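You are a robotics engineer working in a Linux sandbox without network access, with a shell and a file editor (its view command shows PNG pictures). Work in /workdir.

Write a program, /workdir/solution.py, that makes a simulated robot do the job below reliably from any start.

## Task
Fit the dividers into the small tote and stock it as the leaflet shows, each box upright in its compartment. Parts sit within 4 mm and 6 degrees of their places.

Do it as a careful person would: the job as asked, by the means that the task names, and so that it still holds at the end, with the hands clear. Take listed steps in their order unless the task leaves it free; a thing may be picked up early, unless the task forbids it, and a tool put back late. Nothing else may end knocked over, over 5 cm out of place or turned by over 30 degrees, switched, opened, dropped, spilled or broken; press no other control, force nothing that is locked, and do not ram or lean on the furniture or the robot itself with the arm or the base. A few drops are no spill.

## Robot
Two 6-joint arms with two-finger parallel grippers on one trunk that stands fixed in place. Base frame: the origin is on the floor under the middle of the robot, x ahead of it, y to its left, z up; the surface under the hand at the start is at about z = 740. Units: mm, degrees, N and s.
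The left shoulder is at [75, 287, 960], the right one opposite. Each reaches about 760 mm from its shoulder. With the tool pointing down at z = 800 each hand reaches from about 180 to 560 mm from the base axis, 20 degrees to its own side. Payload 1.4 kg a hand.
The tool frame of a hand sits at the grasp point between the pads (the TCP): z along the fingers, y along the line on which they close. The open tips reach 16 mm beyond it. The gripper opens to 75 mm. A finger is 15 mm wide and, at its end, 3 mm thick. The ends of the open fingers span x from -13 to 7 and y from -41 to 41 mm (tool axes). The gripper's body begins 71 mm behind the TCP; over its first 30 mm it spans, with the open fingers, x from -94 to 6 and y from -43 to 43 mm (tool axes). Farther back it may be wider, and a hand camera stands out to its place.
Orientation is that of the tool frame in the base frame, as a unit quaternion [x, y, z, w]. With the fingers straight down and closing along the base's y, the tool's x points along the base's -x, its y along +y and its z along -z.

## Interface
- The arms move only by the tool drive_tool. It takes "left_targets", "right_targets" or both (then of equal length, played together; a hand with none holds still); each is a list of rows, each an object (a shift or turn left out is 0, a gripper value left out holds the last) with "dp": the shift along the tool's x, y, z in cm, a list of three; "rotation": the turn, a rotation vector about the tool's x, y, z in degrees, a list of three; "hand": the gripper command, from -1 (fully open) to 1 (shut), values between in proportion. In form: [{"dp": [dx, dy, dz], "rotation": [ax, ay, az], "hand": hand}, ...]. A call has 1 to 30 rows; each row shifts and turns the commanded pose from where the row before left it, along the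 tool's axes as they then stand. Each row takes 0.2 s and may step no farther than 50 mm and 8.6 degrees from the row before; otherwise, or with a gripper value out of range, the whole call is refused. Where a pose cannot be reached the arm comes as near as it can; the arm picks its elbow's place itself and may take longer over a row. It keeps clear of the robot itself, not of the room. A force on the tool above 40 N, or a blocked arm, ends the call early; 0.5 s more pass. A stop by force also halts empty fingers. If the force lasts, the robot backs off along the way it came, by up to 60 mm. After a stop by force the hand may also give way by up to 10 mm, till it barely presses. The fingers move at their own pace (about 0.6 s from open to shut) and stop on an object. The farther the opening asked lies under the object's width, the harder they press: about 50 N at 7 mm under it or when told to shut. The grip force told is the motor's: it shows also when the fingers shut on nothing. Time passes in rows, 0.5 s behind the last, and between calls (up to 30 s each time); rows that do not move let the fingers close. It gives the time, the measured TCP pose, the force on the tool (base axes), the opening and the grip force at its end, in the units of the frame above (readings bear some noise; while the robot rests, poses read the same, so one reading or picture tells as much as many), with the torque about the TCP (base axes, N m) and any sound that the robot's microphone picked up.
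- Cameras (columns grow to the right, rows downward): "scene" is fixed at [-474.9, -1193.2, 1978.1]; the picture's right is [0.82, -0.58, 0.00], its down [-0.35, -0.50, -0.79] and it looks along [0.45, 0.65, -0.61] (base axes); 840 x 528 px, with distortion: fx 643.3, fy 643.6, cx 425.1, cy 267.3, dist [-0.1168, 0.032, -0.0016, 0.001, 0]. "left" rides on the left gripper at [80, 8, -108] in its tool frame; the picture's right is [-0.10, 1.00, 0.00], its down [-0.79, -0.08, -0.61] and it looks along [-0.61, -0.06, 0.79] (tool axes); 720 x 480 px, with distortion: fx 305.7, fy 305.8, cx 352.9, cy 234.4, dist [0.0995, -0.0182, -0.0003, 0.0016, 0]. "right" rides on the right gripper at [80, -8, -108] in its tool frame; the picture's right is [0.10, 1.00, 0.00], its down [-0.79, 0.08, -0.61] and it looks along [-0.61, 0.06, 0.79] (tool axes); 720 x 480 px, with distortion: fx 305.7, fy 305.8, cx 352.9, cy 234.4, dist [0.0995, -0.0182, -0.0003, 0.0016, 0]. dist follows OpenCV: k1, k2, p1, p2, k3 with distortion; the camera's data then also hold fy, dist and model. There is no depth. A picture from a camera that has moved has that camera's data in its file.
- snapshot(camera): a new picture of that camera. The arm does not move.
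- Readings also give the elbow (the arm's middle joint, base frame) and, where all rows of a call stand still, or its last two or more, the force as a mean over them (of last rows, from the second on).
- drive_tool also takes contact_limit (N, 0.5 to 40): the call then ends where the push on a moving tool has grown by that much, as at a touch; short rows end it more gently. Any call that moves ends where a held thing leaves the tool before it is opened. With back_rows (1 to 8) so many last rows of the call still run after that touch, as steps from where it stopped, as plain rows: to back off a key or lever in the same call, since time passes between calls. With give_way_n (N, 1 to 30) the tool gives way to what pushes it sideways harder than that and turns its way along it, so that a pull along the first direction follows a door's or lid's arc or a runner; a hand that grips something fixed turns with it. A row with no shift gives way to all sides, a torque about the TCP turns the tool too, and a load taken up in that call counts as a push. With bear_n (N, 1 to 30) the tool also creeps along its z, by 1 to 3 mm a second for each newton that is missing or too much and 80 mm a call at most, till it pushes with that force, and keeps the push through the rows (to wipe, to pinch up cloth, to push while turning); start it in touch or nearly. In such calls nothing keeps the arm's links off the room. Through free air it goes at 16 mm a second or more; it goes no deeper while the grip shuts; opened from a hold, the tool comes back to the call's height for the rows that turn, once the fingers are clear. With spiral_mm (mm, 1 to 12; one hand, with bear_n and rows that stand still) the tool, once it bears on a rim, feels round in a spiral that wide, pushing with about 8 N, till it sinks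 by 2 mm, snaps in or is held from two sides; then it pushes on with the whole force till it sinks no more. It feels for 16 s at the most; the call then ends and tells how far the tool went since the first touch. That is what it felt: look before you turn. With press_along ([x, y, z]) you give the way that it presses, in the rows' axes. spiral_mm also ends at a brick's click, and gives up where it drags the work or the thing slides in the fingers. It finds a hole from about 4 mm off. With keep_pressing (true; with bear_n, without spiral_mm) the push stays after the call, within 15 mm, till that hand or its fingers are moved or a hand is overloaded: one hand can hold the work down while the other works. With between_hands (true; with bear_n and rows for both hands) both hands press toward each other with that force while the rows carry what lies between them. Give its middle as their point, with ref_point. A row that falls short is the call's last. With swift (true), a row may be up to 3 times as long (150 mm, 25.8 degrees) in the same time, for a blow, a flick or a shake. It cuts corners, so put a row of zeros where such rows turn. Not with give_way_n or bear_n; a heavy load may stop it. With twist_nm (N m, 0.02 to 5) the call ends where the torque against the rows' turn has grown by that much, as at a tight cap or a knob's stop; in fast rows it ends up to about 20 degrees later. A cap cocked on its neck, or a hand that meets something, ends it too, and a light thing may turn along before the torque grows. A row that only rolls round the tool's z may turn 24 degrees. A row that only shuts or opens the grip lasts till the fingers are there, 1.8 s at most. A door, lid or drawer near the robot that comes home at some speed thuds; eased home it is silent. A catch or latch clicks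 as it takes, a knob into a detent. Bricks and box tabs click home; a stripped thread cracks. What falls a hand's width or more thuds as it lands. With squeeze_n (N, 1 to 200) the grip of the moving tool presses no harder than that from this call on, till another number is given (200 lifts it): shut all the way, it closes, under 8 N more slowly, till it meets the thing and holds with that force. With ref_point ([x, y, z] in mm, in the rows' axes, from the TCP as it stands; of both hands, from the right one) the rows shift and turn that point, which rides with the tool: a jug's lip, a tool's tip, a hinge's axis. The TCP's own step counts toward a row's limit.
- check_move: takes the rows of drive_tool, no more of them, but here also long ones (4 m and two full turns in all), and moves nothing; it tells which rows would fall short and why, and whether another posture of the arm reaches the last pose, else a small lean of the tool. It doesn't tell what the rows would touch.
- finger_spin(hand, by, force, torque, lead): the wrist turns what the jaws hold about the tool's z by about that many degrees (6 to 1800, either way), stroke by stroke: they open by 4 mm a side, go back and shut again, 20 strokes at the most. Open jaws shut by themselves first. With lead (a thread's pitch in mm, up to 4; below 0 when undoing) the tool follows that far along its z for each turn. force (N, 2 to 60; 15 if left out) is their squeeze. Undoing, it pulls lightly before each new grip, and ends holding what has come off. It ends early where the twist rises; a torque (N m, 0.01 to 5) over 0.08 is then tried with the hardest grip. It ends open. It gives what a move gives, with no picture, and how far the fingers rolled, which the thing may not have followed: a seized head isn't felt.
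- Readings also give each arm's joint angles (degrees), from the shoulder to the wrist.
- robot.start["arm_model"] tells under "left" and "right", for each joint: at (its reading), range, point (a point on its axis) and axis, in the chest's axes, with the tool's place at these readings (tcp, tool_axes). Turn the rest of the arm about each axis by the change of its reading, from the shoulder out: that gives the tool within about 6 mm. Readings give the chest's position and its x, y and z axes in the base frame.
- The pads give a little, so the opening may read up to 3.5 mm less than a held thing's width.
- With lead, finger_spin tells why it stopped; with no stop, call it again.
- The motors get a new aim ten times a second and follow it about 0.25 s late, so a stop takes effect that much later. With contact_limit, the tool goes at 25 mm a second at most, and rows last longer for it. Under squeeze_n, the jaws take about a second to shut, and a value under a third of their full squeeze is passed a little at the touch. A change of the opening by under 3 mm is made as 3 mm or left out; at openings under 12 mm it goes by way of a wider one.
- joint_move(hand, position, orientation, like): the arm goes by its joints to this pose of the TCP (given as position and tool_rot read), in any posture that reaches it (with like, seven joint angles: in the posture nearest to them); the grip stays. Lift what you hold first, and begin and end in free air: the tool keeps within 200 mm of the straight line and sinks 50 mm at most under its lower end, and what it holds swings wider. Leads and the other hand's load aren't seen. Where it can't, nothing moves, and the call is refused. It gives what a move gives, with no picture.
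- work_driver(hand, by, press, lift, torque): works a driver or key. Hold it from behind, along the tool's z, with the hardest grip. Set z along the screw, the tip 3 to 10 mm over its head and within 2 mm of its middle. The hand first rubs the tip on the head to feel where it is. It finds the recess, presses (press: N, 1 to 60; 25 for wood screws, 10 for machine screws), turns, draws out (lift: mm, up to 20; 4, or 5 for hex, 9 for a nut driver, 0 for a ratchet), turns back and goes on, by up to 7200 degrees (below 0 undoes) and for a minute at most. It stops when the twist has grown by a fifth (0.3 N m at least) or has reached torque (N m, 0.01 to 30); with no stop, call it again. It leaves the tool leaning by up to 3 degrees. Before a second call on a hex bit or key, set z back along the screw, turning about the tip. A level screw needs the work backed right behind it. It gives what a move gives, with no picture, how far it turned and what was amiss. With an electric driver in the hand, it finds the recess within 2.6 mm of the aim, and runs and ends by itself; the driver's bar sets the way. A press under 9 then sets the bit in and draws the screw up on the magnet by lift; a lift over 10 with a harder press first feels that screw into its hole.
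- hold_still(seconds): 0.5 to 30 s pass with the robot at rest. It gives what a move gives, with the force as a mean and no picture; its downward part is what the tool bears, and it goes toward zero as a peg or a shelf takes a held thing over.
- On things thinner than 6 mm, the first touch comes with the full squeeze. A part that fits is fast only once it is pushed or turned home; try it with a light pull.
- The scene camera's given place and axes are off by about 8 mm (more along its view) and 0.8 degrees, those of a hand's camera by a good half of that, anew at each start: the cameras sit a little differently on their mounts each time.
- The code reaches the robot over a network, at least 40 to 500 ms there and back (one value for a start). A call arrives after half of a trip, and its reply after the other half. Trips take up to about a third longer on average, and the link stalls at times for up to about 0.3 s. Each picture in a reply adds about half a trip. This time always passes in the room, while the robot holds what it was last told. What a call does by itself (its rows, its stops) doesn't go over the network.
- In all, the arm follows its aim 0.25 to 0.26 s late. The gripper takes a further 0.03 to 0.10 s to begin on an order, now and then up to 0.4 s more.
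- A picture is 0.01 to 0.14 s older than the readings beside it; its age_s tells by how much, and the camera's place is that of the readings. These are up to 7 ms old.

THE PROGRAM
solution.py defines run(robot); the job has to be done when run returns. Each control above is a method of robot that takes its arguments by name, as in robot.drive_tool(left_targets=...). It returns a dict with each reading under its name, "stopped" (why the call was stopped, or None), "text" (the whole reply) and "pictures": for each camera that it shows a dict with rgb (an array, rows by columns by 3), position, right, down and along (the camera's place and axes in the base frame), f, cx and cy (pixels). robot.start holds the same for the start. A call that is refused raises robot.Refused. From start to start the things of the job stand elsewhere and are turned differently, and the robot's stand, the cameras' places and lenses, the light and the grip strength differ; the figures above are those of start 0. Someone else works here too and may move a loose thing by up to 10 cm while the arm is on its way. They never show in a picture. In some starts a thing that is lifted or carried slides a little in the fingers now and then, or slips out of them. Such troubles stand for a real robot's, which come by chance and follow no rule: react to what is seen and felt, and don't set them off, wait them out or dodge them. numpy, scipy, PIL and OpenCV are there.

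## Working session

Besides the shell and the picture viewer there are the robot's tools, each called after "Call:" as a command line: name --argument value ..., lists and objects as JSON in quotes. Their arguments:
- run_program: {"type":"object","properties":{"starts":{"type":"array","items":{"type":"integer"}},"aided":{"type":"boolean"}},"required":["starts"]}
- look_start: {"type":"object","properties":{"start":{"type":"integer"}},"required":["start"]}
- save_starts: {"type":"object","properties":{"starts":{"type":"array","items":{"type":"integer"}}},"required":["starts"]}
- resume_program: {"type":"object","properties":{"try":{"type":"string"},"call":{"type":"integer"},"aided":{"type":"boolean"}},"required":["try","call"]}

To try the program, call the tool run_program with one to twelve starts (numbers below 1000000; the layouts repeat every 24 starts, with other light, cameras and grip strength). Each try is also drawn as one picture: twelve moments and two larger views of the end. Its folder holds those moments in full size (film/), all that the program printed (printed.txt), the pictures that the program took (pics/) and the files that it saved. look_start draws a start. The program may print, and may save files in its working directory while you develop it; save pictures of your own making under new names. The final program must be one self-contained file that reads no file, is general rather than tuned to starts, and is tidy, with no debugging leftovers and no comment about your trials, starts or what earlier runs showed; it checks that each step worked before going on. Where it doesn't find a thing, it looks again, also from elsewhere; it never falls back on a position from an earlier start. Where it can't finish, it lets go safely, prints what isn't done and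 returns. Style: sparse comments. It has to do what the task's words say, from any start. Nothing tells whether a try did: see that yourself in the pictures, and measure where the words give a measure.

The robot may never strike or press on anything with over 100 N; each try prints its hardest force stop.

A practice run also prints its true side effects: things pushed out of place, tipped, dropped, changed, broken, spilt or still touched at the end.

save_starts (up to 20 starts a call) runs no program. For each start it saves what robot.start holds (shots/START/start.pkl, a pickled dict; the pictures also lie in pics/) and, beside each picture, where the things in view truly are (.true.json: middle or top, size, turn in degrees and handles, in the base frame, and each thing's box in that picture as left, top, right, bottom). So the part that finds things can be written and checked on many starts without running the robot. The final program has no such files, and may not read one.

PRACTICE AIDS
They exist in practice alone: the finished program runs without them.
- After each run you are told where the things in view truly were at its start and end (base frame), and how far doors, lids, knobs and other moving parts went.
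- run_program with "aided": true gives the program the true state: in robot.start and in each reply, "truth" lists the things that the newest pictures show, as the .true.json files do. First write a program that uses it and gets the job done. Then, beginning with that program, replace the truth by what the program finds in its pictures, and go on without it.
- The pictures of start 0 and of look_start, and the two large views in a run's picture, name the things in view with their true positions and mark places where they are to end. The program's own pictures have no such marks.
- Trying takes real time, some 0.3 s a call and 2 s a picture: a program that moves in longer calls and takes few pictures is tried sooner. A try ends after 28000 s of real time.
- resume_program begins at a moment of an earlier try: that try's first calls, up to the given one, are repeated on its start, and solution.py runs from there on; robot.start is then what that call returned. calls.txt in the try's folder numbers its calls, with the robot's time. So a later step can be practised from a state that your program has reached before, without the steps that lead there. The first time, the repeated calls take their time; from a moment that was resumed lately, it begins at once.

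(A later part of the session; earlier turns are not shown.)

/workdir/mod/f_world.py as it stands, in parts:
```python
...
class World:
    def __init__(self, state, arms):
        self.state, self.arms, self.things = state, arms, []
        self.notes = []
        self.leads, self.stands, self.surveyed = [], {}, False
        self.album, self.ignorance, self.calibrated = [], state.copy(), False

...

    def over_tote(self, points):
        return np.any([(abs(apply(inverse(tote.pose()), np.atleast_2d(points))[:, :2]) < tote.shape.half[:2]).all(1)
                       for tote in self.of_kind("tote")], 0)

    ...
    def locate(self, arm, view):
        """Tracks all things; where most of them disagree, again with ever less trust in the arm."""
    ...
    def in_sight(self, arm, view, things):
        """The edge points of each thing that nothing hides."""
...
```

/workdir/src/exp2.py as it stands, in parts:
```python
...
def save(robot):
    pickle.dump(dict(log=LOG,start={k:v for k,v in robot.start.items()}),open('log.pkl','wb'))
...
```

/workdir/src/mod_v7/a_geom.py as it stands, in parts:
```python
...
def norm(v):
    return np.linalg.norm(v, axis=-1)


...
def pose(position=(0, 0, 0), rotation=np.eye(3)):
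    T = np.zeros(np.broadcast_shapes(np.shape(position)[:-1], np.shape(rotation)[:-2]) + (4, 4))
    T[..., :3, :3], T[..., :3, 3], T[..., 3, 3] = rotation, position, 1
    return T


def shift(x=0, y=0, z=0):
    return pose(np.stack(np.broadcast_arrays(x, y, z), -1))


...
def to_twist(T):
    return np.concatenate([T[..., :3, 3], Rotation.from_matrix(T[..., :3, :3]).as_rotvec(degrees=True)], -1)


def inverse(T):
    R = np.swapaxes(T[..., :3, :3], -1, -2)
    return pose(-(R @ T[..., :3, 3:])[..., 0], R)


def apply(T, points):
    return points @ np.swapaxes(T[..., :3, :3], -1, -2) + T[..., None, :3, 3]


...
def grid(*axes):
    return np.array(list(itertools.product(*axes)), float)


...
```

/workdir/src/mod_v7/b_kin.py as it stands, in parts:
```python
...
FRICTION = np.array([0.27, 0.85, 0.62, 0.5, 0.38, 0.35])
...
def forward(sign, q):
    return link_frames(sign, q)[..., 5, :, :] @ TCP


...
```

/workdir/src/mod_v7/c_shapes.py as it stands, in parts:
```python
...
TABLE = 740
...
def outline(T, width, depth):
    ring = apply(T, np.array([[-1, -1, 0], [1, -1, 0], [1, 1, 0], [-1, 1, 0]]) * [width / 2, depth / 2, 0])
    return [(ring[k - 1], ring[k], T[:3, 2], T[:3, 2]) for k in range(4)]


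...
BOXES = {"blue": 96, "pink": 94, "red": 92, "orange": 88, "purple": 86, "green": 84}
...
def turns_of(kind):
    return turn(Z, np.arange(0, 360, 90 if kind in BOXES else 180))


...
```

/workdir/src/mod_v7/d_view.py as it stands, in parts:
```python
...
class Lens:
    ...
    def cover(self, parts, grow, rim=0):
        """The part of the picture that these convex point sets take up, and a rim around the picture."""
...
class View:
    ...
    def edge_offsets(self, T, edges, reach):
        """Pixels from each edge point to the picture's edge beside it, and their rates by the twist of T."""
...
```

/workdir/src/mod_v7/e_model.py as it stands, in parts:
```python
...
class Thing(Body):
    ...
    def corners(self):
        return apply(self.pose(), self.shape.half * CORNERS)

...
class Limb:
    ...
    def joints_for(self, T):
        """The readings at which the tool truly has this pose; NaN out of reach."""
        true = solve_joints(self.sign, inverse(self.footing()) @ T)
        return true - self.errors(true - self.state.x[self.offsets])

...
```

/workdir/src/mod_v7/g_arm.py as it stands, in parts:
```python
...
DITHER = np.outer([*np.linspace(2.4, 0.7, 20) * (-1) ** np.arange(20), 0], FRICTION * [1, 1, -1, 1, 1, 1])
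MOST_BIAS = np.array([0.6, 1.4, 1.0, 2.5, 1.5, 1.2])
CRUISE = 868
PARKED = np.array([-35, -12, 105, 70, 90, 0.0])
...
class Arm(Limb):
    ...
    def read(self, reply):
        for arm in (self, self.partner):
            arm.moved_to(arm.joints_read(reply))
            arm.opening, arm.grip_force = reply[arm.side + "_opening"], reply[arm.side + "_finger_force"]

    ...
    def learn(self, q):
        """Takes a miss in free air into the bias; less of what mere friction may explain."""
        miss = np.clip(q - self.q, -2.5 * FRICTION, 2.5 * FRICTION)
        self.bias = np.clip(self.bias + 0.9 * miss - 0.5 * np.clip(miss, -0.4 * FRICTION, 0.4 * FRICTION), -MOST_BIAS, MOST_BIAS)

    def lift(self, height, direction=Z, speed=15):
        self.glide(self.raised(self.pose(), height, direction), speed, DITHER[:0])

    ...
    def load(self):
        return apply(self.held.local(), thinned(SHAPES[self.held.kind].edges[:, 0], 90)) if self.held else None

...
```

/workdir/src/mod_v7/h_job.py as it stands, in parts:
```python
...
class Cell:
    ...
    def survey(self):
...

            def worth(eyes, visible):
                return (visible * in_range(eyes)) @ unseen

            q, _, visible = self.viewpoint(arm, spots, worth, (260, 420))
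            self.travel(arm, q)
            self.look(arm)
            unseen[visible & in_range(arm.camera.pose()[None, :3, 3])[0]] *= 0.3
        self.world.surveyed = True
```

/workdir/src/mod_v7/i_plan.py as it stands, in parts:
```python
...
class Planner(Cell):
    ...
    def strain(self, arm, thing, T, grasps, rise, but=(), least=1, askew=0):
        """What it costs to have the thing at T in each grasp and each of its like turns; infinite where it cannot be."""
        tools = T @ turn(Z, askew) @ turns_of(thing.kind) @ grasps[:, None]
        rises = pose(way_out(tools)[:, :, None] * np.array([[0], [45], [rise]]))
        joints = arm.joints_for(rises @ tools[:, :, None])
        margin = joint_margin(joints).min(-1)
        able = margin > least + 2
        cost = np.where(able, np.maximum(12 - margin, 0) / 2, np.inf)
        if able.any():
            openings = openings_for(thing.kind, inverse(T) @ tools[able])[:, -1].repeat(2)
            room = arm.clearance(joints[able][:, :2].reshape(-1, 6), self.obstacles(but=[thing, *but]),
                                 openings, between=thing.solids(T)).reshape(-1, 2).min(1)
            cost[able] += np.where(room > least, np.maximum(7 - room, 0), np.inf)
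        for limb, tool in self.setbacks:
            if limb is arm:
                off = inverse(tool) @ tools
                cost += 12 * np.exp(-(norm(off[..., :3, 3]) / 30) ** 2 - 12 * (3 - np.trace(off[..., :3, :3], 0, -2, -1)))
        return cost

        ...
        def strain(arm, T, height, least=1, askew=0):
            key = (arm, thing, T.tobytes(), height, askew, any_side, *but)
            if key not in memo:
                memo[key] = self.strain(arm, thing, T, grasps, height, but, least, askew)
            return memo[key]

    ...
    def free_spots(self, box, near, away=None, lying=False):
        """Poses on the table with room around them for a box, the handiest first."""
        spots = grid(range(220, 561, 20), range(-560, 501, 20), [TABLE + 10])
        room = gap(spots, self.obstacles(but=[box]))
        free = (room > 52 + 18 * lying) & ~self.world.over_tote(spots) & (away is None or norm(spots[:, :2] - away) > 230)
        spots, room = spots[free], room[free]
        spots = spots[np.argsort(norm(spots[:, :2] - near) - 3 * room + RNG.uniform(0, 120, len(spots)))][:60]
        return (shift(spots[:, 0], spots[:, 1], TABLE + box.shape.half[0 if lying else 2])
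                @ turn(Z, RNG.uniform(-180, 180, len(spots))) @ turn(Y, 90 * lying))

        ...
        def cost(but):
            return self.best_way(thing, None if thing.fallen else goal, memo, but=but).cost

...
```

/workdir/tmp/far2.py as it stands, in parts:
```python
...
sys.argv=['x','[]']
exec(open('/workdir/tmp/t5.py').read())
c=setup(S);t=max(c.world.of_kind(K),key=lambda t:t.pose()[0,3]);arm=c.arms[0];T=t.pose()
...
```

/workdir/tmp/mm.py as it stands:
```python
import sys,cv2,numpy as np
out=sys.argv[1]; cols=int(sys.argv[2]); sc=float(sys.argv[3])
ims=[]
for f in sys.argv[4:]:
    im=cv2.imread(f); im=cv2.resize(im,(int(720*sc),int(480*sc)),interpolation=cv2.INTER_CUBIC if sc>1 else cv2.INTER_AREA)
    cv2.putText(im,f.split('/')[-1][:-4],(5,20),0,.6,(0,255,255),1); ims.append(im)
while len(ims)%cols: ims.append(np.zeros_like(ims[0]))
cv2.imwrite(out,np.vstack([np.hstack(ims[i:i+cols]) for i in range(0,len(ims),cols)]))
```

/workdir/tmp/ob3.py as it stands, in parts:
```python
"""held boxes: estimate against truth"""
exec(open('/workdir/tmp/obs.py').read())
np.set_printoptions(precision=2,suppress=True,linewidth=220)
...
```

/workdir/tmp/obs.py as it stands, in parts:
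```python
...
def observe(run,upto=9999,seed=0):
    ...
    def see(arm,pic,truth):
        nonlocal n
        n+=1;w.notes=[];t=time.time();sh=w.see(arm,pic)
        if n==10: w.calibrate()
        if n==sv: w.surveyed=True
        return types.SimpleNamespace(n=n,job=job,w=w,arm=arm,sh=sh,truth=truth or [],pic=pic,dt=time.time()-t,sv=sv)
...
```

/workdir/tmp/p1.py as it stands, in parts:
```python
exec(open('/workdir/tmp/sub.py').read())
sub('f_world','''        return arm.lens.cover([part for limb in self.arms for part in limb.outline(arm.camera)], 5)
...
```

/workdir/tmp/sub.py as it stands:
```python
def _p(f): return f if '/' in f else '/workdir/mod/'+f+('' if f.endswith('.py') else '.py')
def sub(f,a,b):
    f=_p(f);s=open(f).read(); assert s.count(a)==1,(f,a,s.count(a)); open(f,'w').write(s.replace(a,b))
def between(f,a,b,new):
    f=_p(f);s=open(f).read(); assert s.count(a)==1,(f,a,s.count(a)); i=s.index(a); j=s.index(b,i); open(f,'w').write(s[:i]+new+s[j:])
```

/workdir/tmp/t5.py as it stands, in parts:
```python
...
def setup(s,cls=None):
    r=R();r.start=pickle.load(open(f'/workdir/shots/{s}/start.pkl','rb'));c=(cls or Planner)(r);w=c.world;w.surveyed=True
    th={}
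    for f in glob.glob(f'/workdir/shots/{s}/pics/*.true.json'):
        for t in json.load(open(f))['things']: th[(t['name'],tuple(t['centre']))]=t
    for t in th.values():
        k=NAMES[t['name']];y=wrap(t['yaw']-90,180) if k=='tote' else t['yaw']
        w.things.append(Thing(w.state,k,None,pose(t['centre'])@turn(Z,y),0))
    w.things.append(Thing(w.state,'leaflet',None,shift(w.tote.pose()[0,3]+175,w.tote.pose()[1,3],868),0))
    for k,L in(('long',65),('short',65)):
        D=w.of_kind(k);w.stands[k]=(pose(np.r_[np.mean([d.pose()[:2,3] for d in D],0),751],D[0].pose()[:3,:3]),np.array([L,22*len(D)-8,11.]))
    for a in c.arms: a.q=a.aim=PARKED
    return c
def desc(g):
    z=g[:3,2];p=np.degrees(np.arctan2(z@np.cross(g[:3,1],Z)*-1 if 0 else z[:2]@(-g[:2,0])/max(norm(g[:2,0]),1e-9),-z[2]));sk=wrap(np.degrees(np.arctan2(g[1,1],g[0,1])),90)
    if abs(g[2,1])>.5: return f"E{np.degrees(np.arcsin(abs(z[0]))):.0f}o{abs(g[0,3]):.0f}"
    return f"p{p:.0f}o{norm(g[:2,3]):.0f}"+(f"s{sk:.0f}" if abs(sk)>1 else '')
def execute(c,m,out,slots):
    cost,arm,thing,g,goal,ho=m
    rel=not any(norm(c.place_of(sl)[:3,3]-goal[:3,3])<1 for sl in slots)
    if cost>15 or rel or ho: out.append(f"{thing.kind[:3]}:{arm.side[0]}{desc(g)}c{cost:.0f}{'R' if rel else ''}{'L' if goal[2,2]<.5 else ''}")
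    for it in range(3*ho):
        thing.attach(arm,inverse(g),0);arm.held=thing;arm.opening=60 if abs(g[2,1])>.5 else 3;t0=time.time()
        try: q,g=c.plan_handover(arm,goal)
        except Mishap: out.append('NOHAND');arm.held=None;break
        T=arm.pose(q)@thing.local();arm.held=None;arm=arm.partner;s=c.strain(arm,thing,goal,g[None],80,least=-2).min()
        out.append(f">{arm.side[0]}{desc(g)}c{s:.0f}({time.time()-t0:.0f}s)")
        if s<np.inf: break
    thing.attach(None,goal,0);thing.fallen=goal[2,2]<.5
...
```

```bash
cd /workdir && cat > tmp/p2.py <<'EOF'
exec(open('/workdir/tmp/sub.py').read())
sub('g_arm','MOST_BIAS = np.array([0.6, 1.4, 1.0, 2.5, 1.5, 1.2])\n','')
between('g_arm','        miss = np.clip(q - self.q, -2.5','\n    def lift','''        def limited(change, most):
            twist = to_twist(inverse(forward(self.sign, q)) @ forward(self.sign, q + change))
            return change * most / max(norm(twist[:3]), 6 * norm(twist[3:]), most)

        miss = limited(q - self.q, 18)
        self.bias = limited(self.bias + 0.9 * miss - 0.45 * np.clip(miss, -0.4 * FRICTION, 0.4 * FRICTION), 35)
''')
sub('f_world','''        self.leads, self.stands, self.surveyed = [], {}, False
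''','''        self.leads, self.stands, self.ground, self.surveyed = [], {}, None, False
''')
sub('f_world','''    def over_tote(self, points):''','''    def close_survey(self):
        """The table is known to reach as far as the things that stand on it at first."""
        feet = [thing.corners()[:, :2] for thing in self.things if thing.kind in (*BOXES, "tote")]
        if feet and not self.surveyed:
            self.ground, self.surveyed = cv2.convexHull(np.vstack(feet).astype(np.float32)), True

    def on_ground(self, points, margin):
        return np.array([cv2.pointPolygonTest(self.ground, point[:2].tolist(), True) > margin for point in points])

    def over_tote(self, points):''')
sub('h_job','        self.world.surveyed = True\n','        self.world.close_survey()\n')
sub('i_plan','''        spots = grid(range(220, 561, 20), range(-560, 501, 20), [TABLE + 10])
''','''        spots = grid(range(200, 581, 15), range(-560, 501, 15), [TABLE + 10])
        spots = spots[self.world.on_ground(spots, 20 + 20 * lying)]
''')
sub('i_plan','''        cost = np.where(able, np.maximum(12 - margin, 0) / 2, np.inf)
''','''        cost = np.where(able, np.maximum(12 - margin, 0) / 2, np.inf)
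        if self.world.over_tote(T[:3, 3]):  # an outstretched arm is unsteady
            cost[able] += (np.maximum(62 - joints[able][..., 2].min(-1), 0) / (9 if thing.kind in BOXES else 6)) ** 2
''')
sub('tmp/obs.py','w.surveyed=True','w.close_survey()')
sub('tmp/t5.py',';w.surveyed=True','')
sub('tmp/t5.py',"    for a in c.arms: a.q=a.aim=PARKED\n","    for a in c.arms: a.q=a.aim=PARKED\n    w.close_survey()\n")
sub('tmp/t5.py','''    if cost>15 or rel or ho: out.append(f"{thing.kind[:3]}:{arm.side[0]}{desc(g)}c{cost:.0f}{'R' if rel else ''}{'L' if goal[2,2]<.5 else ''}")''',
'''    def q3(arm,g):
        G=goal@turns_of(thing.kind)[np.argmin(c.strain(arm,thing,goal,g[None],88)[0])]
        return arm.joints_for(shift(z=np.array([0,45,88]))@G@g)[:,2].min()
    if cost>20 or rel or ho or q3(arm,g)<45: out.append(f"{thing.kind[:3]}:{arm.side[0]}{desc(g)}c{cost:.0f}{'R' if rel else ''}{'L' if goal[2,2]<.5 else ''}"+('' if ho or rel else f"q{q3(arm,g):.0f}"))''')
sub('tmp/t5.py','''c{s:.0f}({time.time()-t0:.0f}s)")''','''c{s:.0f}q{q3(arm,g):.0f}")''')
EOF
python tmp/p2.py; sleep 200; ls tmp/*.npy; cat tmp/o1.txt tmp/o2.txt
```

```text
tmp/ob3_new_019_start115.npy
tmp/ob3_old_019_start115.npy
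tmp/p1.npy
```

```bash
cd /workdir && cat > tmp/c3.py <<'EOF'
import numpy as np,sys
np.set_printoptions(precision=1,suppress=True,linewidth=220)
a=np.load(f'/workdir/tmp/ob3_old_{sys.argv[1]}.npy');b=np.load(f'/workdir/tmp/ob3_new_{sys.argv[1]}.npy')
B={r[0]:r for r in b}
for r in a:
    if r[0] in B and (r[8]<12 or r[3]>3): s=B[r[0]];print(int(r[0]),'pitch',round(r[7]),'true tilt',r[3],'| old',r[[1,10,11,4,5,6]],'| new',s[[1,10,11,4,5,6]])
for n,x in(('old',a),('new',b)):
    x=x[(x[:,3]<6)&(x[:,9]>0)];print(n,len(x),x[:,4:7].mean(0),x[:,4:7].std(0),np.abs(x[:,2]-x[:,3]).mean().round(2),x[:,1].mean().round(3))
EOF
python tmp/c3.py 019_start115
python tmp/mm.py tmp/a.png 3 0.75 tmp/o161.png tmp/o177.png tmp/o208.png tmp/o223.png tmp/o342.png tmp/o383.png
```

```text
152 pitch 20 true tilt 1.0 | old [ 0.3 -0.1 -0.2 -0.9 -2.5  0.3] | new [ 0.4 -0.2 -0.3 -0.8 -2.8  0.3]
161 pitch 71 true tilt 0.0 | old [ 0.9  0.1  0.1 -0.9 -4.  -0.4] | new [ 0.9  0.   0.1 -0.9 -4.1 -0.4]
177 pitch 44 true tilt 0.0 | old [ 0.9  0.1 -0.2 -3.5  0.  -0.5] | new [ 0.8  0.  -0.1 -3.7  0.2 -0.6]
187 pitch 40 true tilt 0.0 | old [ 0.8  0.1  0.2 -2.1  1.   5.6] | new [ 0.9  0.4  0.1 -1.9  0.3 -1.2]
188 pitch 40 true tilt 0.0 | old [ 0.8  0.1  0.  -1.7  0.9  6.1] | new [ 0.9  0.4  0.1 -1.4  0.2 -0.7]
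195 pitch 44 true tilt 1.0 | old [ 0.9 -0.7 -0.2 -2.6  0.5 -1.1] | new [ 0.9 -0.8 -0.3 -2.5 -0.3 -1. ]
208 pitch 30 true tilt 0.0 | old [ 0.9 -0.2 -0.1 -1.8  1.4 -0.8] | new [ 0.8 -0.3 -0.1 -1.5  0.5 -0.5]
249 pitch 30 true tilt 0.0 | old [ 1.   0.1 -0.   0.5  1.2 -1.2] | new [ 0.  -0.1 -0.1  1.   1.  -0.6]
256 pitch 30 true tilt 1.0 | old [ 0.9 -0.2 -0.2 -1.3  0.3 -1. ] | new [ 0.8 -1.1 -0.2 -0.8 -0.2 -0.5]
257 pitch 30 true tilt 1.0 | old [ 1.  -0.2 -0.  -1.2  1.1 -1.4] | new [ 0.8 -1.1 -0.1 -0.7  0.5 -0.9]
266 pitch 58 true tilt 0.0 | old [ 0.7 -0.   0.1 -1.9 -0.4  3.6] | new [ 0.8  0.1  0.  -1.8 -1.   0.2]
273 pitch 30 true tilt 0.0 | old [ 0.9  1.  -0.  -2.7 -0.6  0.9] | new [ 0.7  0.9  0.1 -2.8 -1.1  1. ]
280 pitch 30 true tilt 0.0 | old [ 1.   0.1  0.  -2.6 -0.6 -0.4] | new [ 0.8  0.1  0.1 -2.7 -1.1 -0.4]
281 pitch 30 true tilt 0.0 | old [ 0.8 -0.6  0.  -2.1 -0.3 -0.5] | new [ 0.6  0.2  0.  -2.5 -0.8  0. ]
290 pitch 37 true tilt 0.0 | old [ 0.9  0.8 -0.  -0.5 -0.4  0.3] | new [ 1.   0.6 -0.  -1.2 -0.6 -0.5]
291 pitch 37 true tilt 0.0 | old [ 0.9  0.7 -0.  -1.1 -0.3 -0.5] | new [ 0.9  0.5 -0.1 -1.8 -0.5 -1.3]
298 pitch 30 true tilt 0.0 | old [ 0.9 -1.   0.1  0.5  1.2 -0.6] | new [ 0.7 -1.  -0.   0.1  1.  -0.5]
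299 pitch 31 true tilt 0.0 | old [ 1.  -0.2  0.1  0.2  1.3 -0.3] | new [ 0.8 -0.1 -0.1 -0.1  1.1 -0.1]
308 pitch 20 true tilt 0.0 | old [ 0.9  0.1 -0.  -0.9  0.3 -1. ] | new [ 0.8  0.1 -0.1 -0.8 -0.3 -0.8]
309 pitch 20 true tilt 0.0 | old [ 1.   0.1  0.2 -0.6  0.2 -1.4] | new [ 0.8  0.1  0.1 -0.5 -0.4 -1.2]
316 pitch 30 true tilt 0.0 | old [ 1.  -0.7  0.1  0.8  1.5 -0.4] | new [ 0.8 -0.8 -0.   0.9  1.3 -0. ]
317 pitch 31 true tilt 1.0 | old [ 1.   0.   0.1  1.3  1.  -0.8] | new [ 0.8 -0.1 -0.   1.4  0.7 -0.4]
324 pitch 30 true tilt 0.0 | old [ 1.  -1.   0.1  1.4  1.3 -0.8] | new [ 0.8 -0.1 -0.   1.2  1.  -0.7]
325 pitch 31 true tilt 1.0 | old [ 1.   0.1  0.1  0.8  1.  -1. ] | new [ 0.7  1.  -0.   0.5  0.7 -0.9]
340 pitch 58 true tilt 0.0 | old [ 0.  -0.1  0.   0.5 -0.  -1. ] | new [ 0.9 -0.1 -0.   0.9 -0.2 -0.9]
341 pitch 58 true tilt 0.0 | old [ 0.   0.  -0.2  1.8  0.  -0.4] | new [ 0.9  0.1 -0.2  2.1 -0.1 -0.3]
342 pitch 58 true tilt 0.0 | old [ 0.   0.1 -0.1  1.1 -0.1 -0.1] | new [ 0.9  0.2  0.1  1.6 -0.4 -0.5]
359 pitch 38 true tilt 0.0 | old [   0.8   -0.2    0.2 -184.6  484.7    8.6] | new [   0.6   -0.3    0.1 -185.   484.3    8.6]
360 pitch 38 true tilt 0.0 | old [   0.9   -0.1   -0.  -184.6  485.4    9.5] | new [   0.7   -0.1   -0.1 -185.   485.     9.6]
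371 pitch 36 true tilt 0.0 | old [ 0.8  0.4  0.1  0.4 -1.  -0.1] | new [ 0.6  0.1  0.1  1.2 -1.2  0.2]
372 pitch 35 true tilt 0.0 | old [ 0.7  0.2 -0.1  1.1 -0.9  0.3] | new [ 0.6 -0.4 -0.2  0.7 -1.2  0.5]
382 pitch 8 true tilt 0.0 | old [ 0.8  0.3  0.  -1.6 -2.1 -1.1] | new [ 0.7  0.3 -0.1 -1.5 -2.6 -1. ]
383 pitch 8 true tilt 0.0 | old [ 0.8 -0.   0.1 -1.4 -2.2 -1.1] | new [ 0.7 -0.   0.1 -1.2 -2.7 -0.9]
old 73 [-18.4  46.5   5.8] [ 54.  142.6  19.9] 0.4 0.884
new 73 [-18.3  46.1   5.2] [ 54.1 142.6  20. ] 0.37 0.817[ WARN:0@0.062] global loadsave.cpp:275 findDecoder imread_('tmp/o223.png'): can't open/read file: check file path/integrity
Traceback (most recent call last):
  File "/workdir/tmp/mm.py", line 5, in <module>
    im=cv2.imread(f); im=cv2.resize(im,(int(720*sc),int(480*sc)),interpolation=cv2.INTER_CUBIC if sc>1 else cv2.INTER_AREA)
                         ~~~~~~~~~~^^^^^^^^^^^^^^^^^^^^^^^^^^^^^^^^^^^^^^^^^^^^^^^^^^^^^^^^^^^^^^^^^^^^^^^^^^^^^^^^^^^^^^^^
cv2.error: OpenCV(4.12.0) /io/opencv/modules/imgproc/src/resize.cpp:4208: error: (-215:Assertion failed) !ssize.empty() in function 'resize'
```

View /workdir/tmp/a.png

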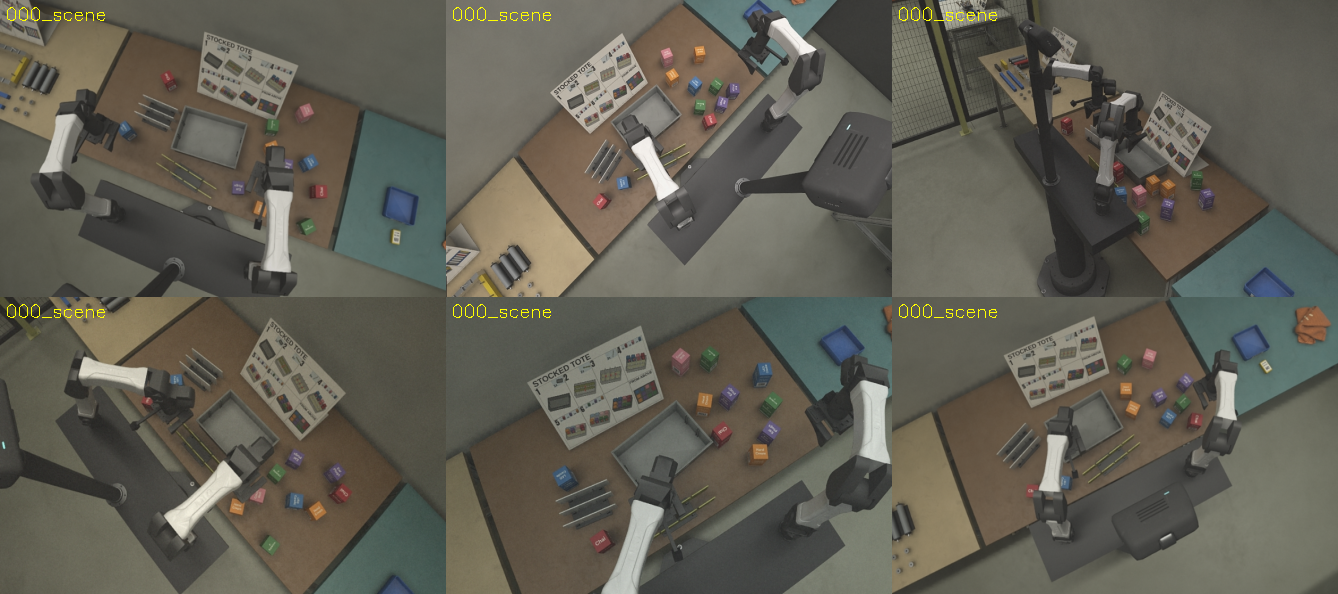

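```bash
cd /workdir && ls tmp/o[0-9]*.png; python - <<'EOF'
import cv2,numpy as np
ims=[cv2.resize(cv2.imread(f'/workdir/tmp/o{n}.png')[60:380,220:500],None,fx=1.5,fy=1.5,interpolation=cv2.INTER_CUBIC) for n in (161,177,188,208,266,291,360,383)]
cv2.imwrite('/workdir/tmp/b.png',np.vstack([np.hstack(ims[:4]),np.hstack(ims[4:])]))
EOF
```

```text
tmp/o161.png
tmp/o177.png
tmp/o188.png
tmp/o208.png
tmp/o222.png
tmp/o223.png
tmp/o266.png
tmp/o291.png
tmp/o342.png
tmp/o360.png
tmp/o383.png
```

View /workdir/tmp/b.png

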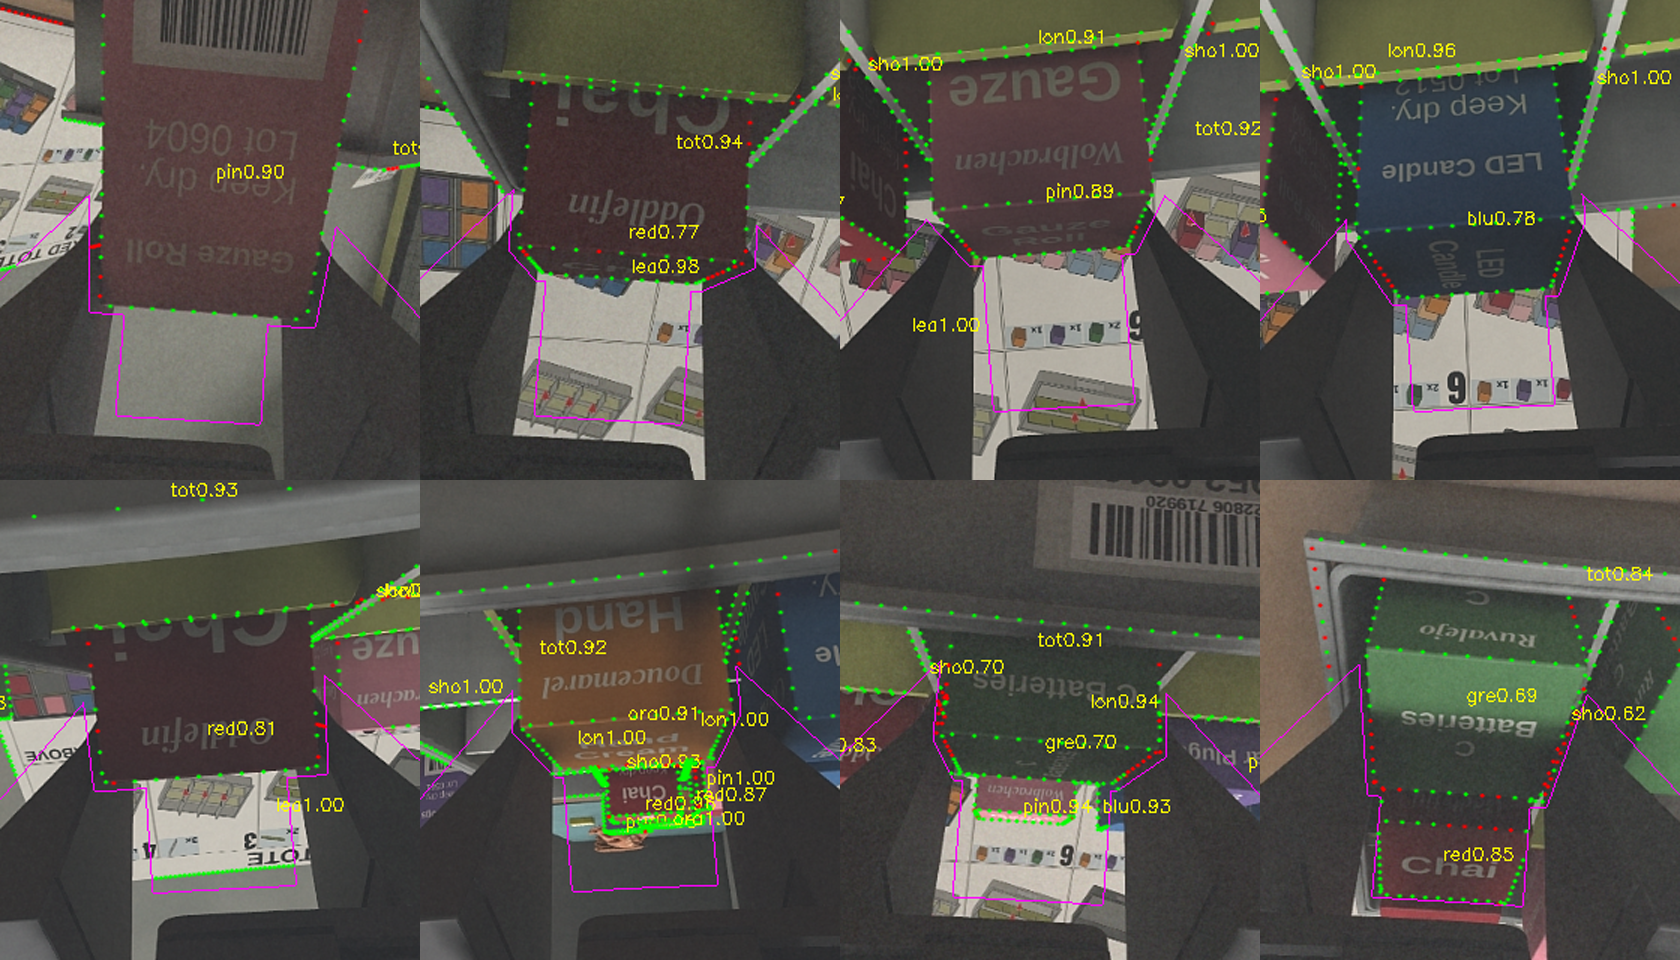

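```bash
cd /workdir && cat tmp/o1.txt tmp/o2.txt; python tmp/c3.py 019_start104; cat > tmp/ob4.py <<'EOF'
exec(open('/workdir/tmp/obs.py').read())
np.set_printoptions(precision=2,suppress=True,linewidth=220)
run=sys.argv[1];out=[]
for o in observe(run):
    t=o.arm.held;w=o.w;arm=o.arm
    if t and t.kind in BOXES:
        e=w.in_sight(arm,w.view,[t]).get(t)
        if e is None: continue
        T=inverse(arm.camera.pose())@t.pose();off,sl=w.view.edge_offsets(T,e,2)
        old=arm.lens.cover(arm.outline(arm.camera)[:2],5);new=~arm.lens.locate(apply(T,e[:,0]),old)[1]
        out+=[(o.n,list(BOXES).index(t.kind),new[i],abs(e[i,1]).argmax(),off[i],sl[i,1]*np.sign(e[i,0,1]),arm.opening) for i in range(len(e))]
np.save(f'/workdir/tmp/ob4_{run}.npy',out)
EOF
(python tmp/ob4.py 019_start108 > tmp/o1.txt 2>&1 &); OMP_NUM_THREADS=1 timeout 560 python tmp/t5.py "range(24)"
```

```text
0 47 DRAGl:rp0o11c3[21.  6.]-21 blu:rp-20o0c11q41
1 28 DRAGs:lp0o2c3[-25.  -8.]-16 blu:rp0o0c10R ora:rp20o6c21R ora:rp0o0c15R
2 35 DRAGs:lp0o2c3[-22.   6.]-22 ora:rp30o0c25R blu:rp0o0c9R ora:rp20o0c13R
3 17
4 14
5 16
6 18
7 30 DRAGs:lp0o2c3[-13.   8.]9
8 13 lon:lp-30o60c25 >rp-30o60cinfqnan >lp-20o95c15q41 pin:rp51o12c27q35 pur:rp20o0c20R gre:rp65o12c23q111
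9 16 DRAGs:lp10o2c5[ -9. -10.]14 sho:lp-40o40c25 >rp20o65c0q103 ora:rp-20o0c19R
10 8 ora:rp0o0c11R
11 7 FAIL[('pink', [66.0, -37.0])] [ 782. -327.]
12 8 lon:rp-30o60c25 >lp37o115c16q38 DRAGs:lp0o9c11[-37.  -1.]20 sho:lp-40o40c27 >rp20o65c0q88
13 8 lon:rp51o52c26 >lp-30o60cinfqnan >rp58o45c19q37 DRAGs:lp20o2c5[-11.   3.]-18 sho:lp58o5c25q41
14 10 ora:rp-10o0c17R red:lp0o0c10R gre:rp30o0c25R
15 8
16 8 blu:rp0o0c8R
17 9 ora:rp30o0c14R pur:rp0o0c9R
18 6 blu:rp65o0c21R
19 7 pin:rp71o6s-18c47q79 blu:rp20o0c12R
20 9 blu:rp37o0c11R ora:rp0o0c11R
21 8 ora:rp0o0c12R ora:rp20o0c13R
22 6
23 28 DRAGl:rp0o3c2[ 31. -19.]5 ora:rp-20o0c12RTraceback (most recent call last):
  File "/workdir/tmp/c3.py", line 3, in <module>
    a=np.load(f'/workdir/tmp/ob3_old_{sys.argv[1]}.npy');b=np.load(f'/workdir/tmp/ob3_new_{sys.argv[1]}.npy')
    fid = stack.enter_context(open(os.fspath(file), "rb"))
                              ~~~~^^^^^^^^^^^^^^^^^^^^^^^
FileNotFoundError: [Errno 2] No such file or directory: '/workdir/tmp/ob3_old_019_start104.npy'
```

```bash
cd /workdir; ls mod; wc -l mod/*; pgrep -af python | head; ls -la tmp/*.npy | tail; cat tmp/o2.txt | tail -5; cat build.sh
```

```text
a_geom.py
b_kin.py
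c_shapes.py
d_view.py
e_model.py
f_world.py
g_arm.py
h_job.py
i_plan.py
j_do.py
z_debug.py
    90 mod/a_geom.py
    79 mod/b_kin.py
   140 mod/c_shapes.py
   131 mod/d_view.py
   206 mod/e_model.py
   549 mod/f_world.py
   174 mod/g_arm.py
   129 mod/h_job.py
   248 mod/i_plan.py
   472 mod/j_do.py
    94 mod/z_debug.py
  2312 total
-rw-r--r-- 1 agent agent 11168 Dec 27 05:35 tmp/ob3_new_019_start104.npy
-rw-r--r-- 1 agent agent  9152 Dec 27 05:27 tmp/ob3_new_019_start115.npy
-rw-r--r-- 1 agent agent 11168 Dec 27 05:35 tmp/ob3_old_019_start104.npy
-rw-r--r-- 1 agent agent  9152 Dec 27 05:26 tmp/ob3_old_019_start115.npy
-rw-r--r-- 1 agent agent 17152 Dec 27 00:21 tmp/p1.npy
#!/bin/bash
cd /workdir; cat mod/[a-y]_*.py $1 mod/z_debug.py > solution.py; python -c "import ast;ast.parse(open('solution.py').read())"; wc -l solution.py
```

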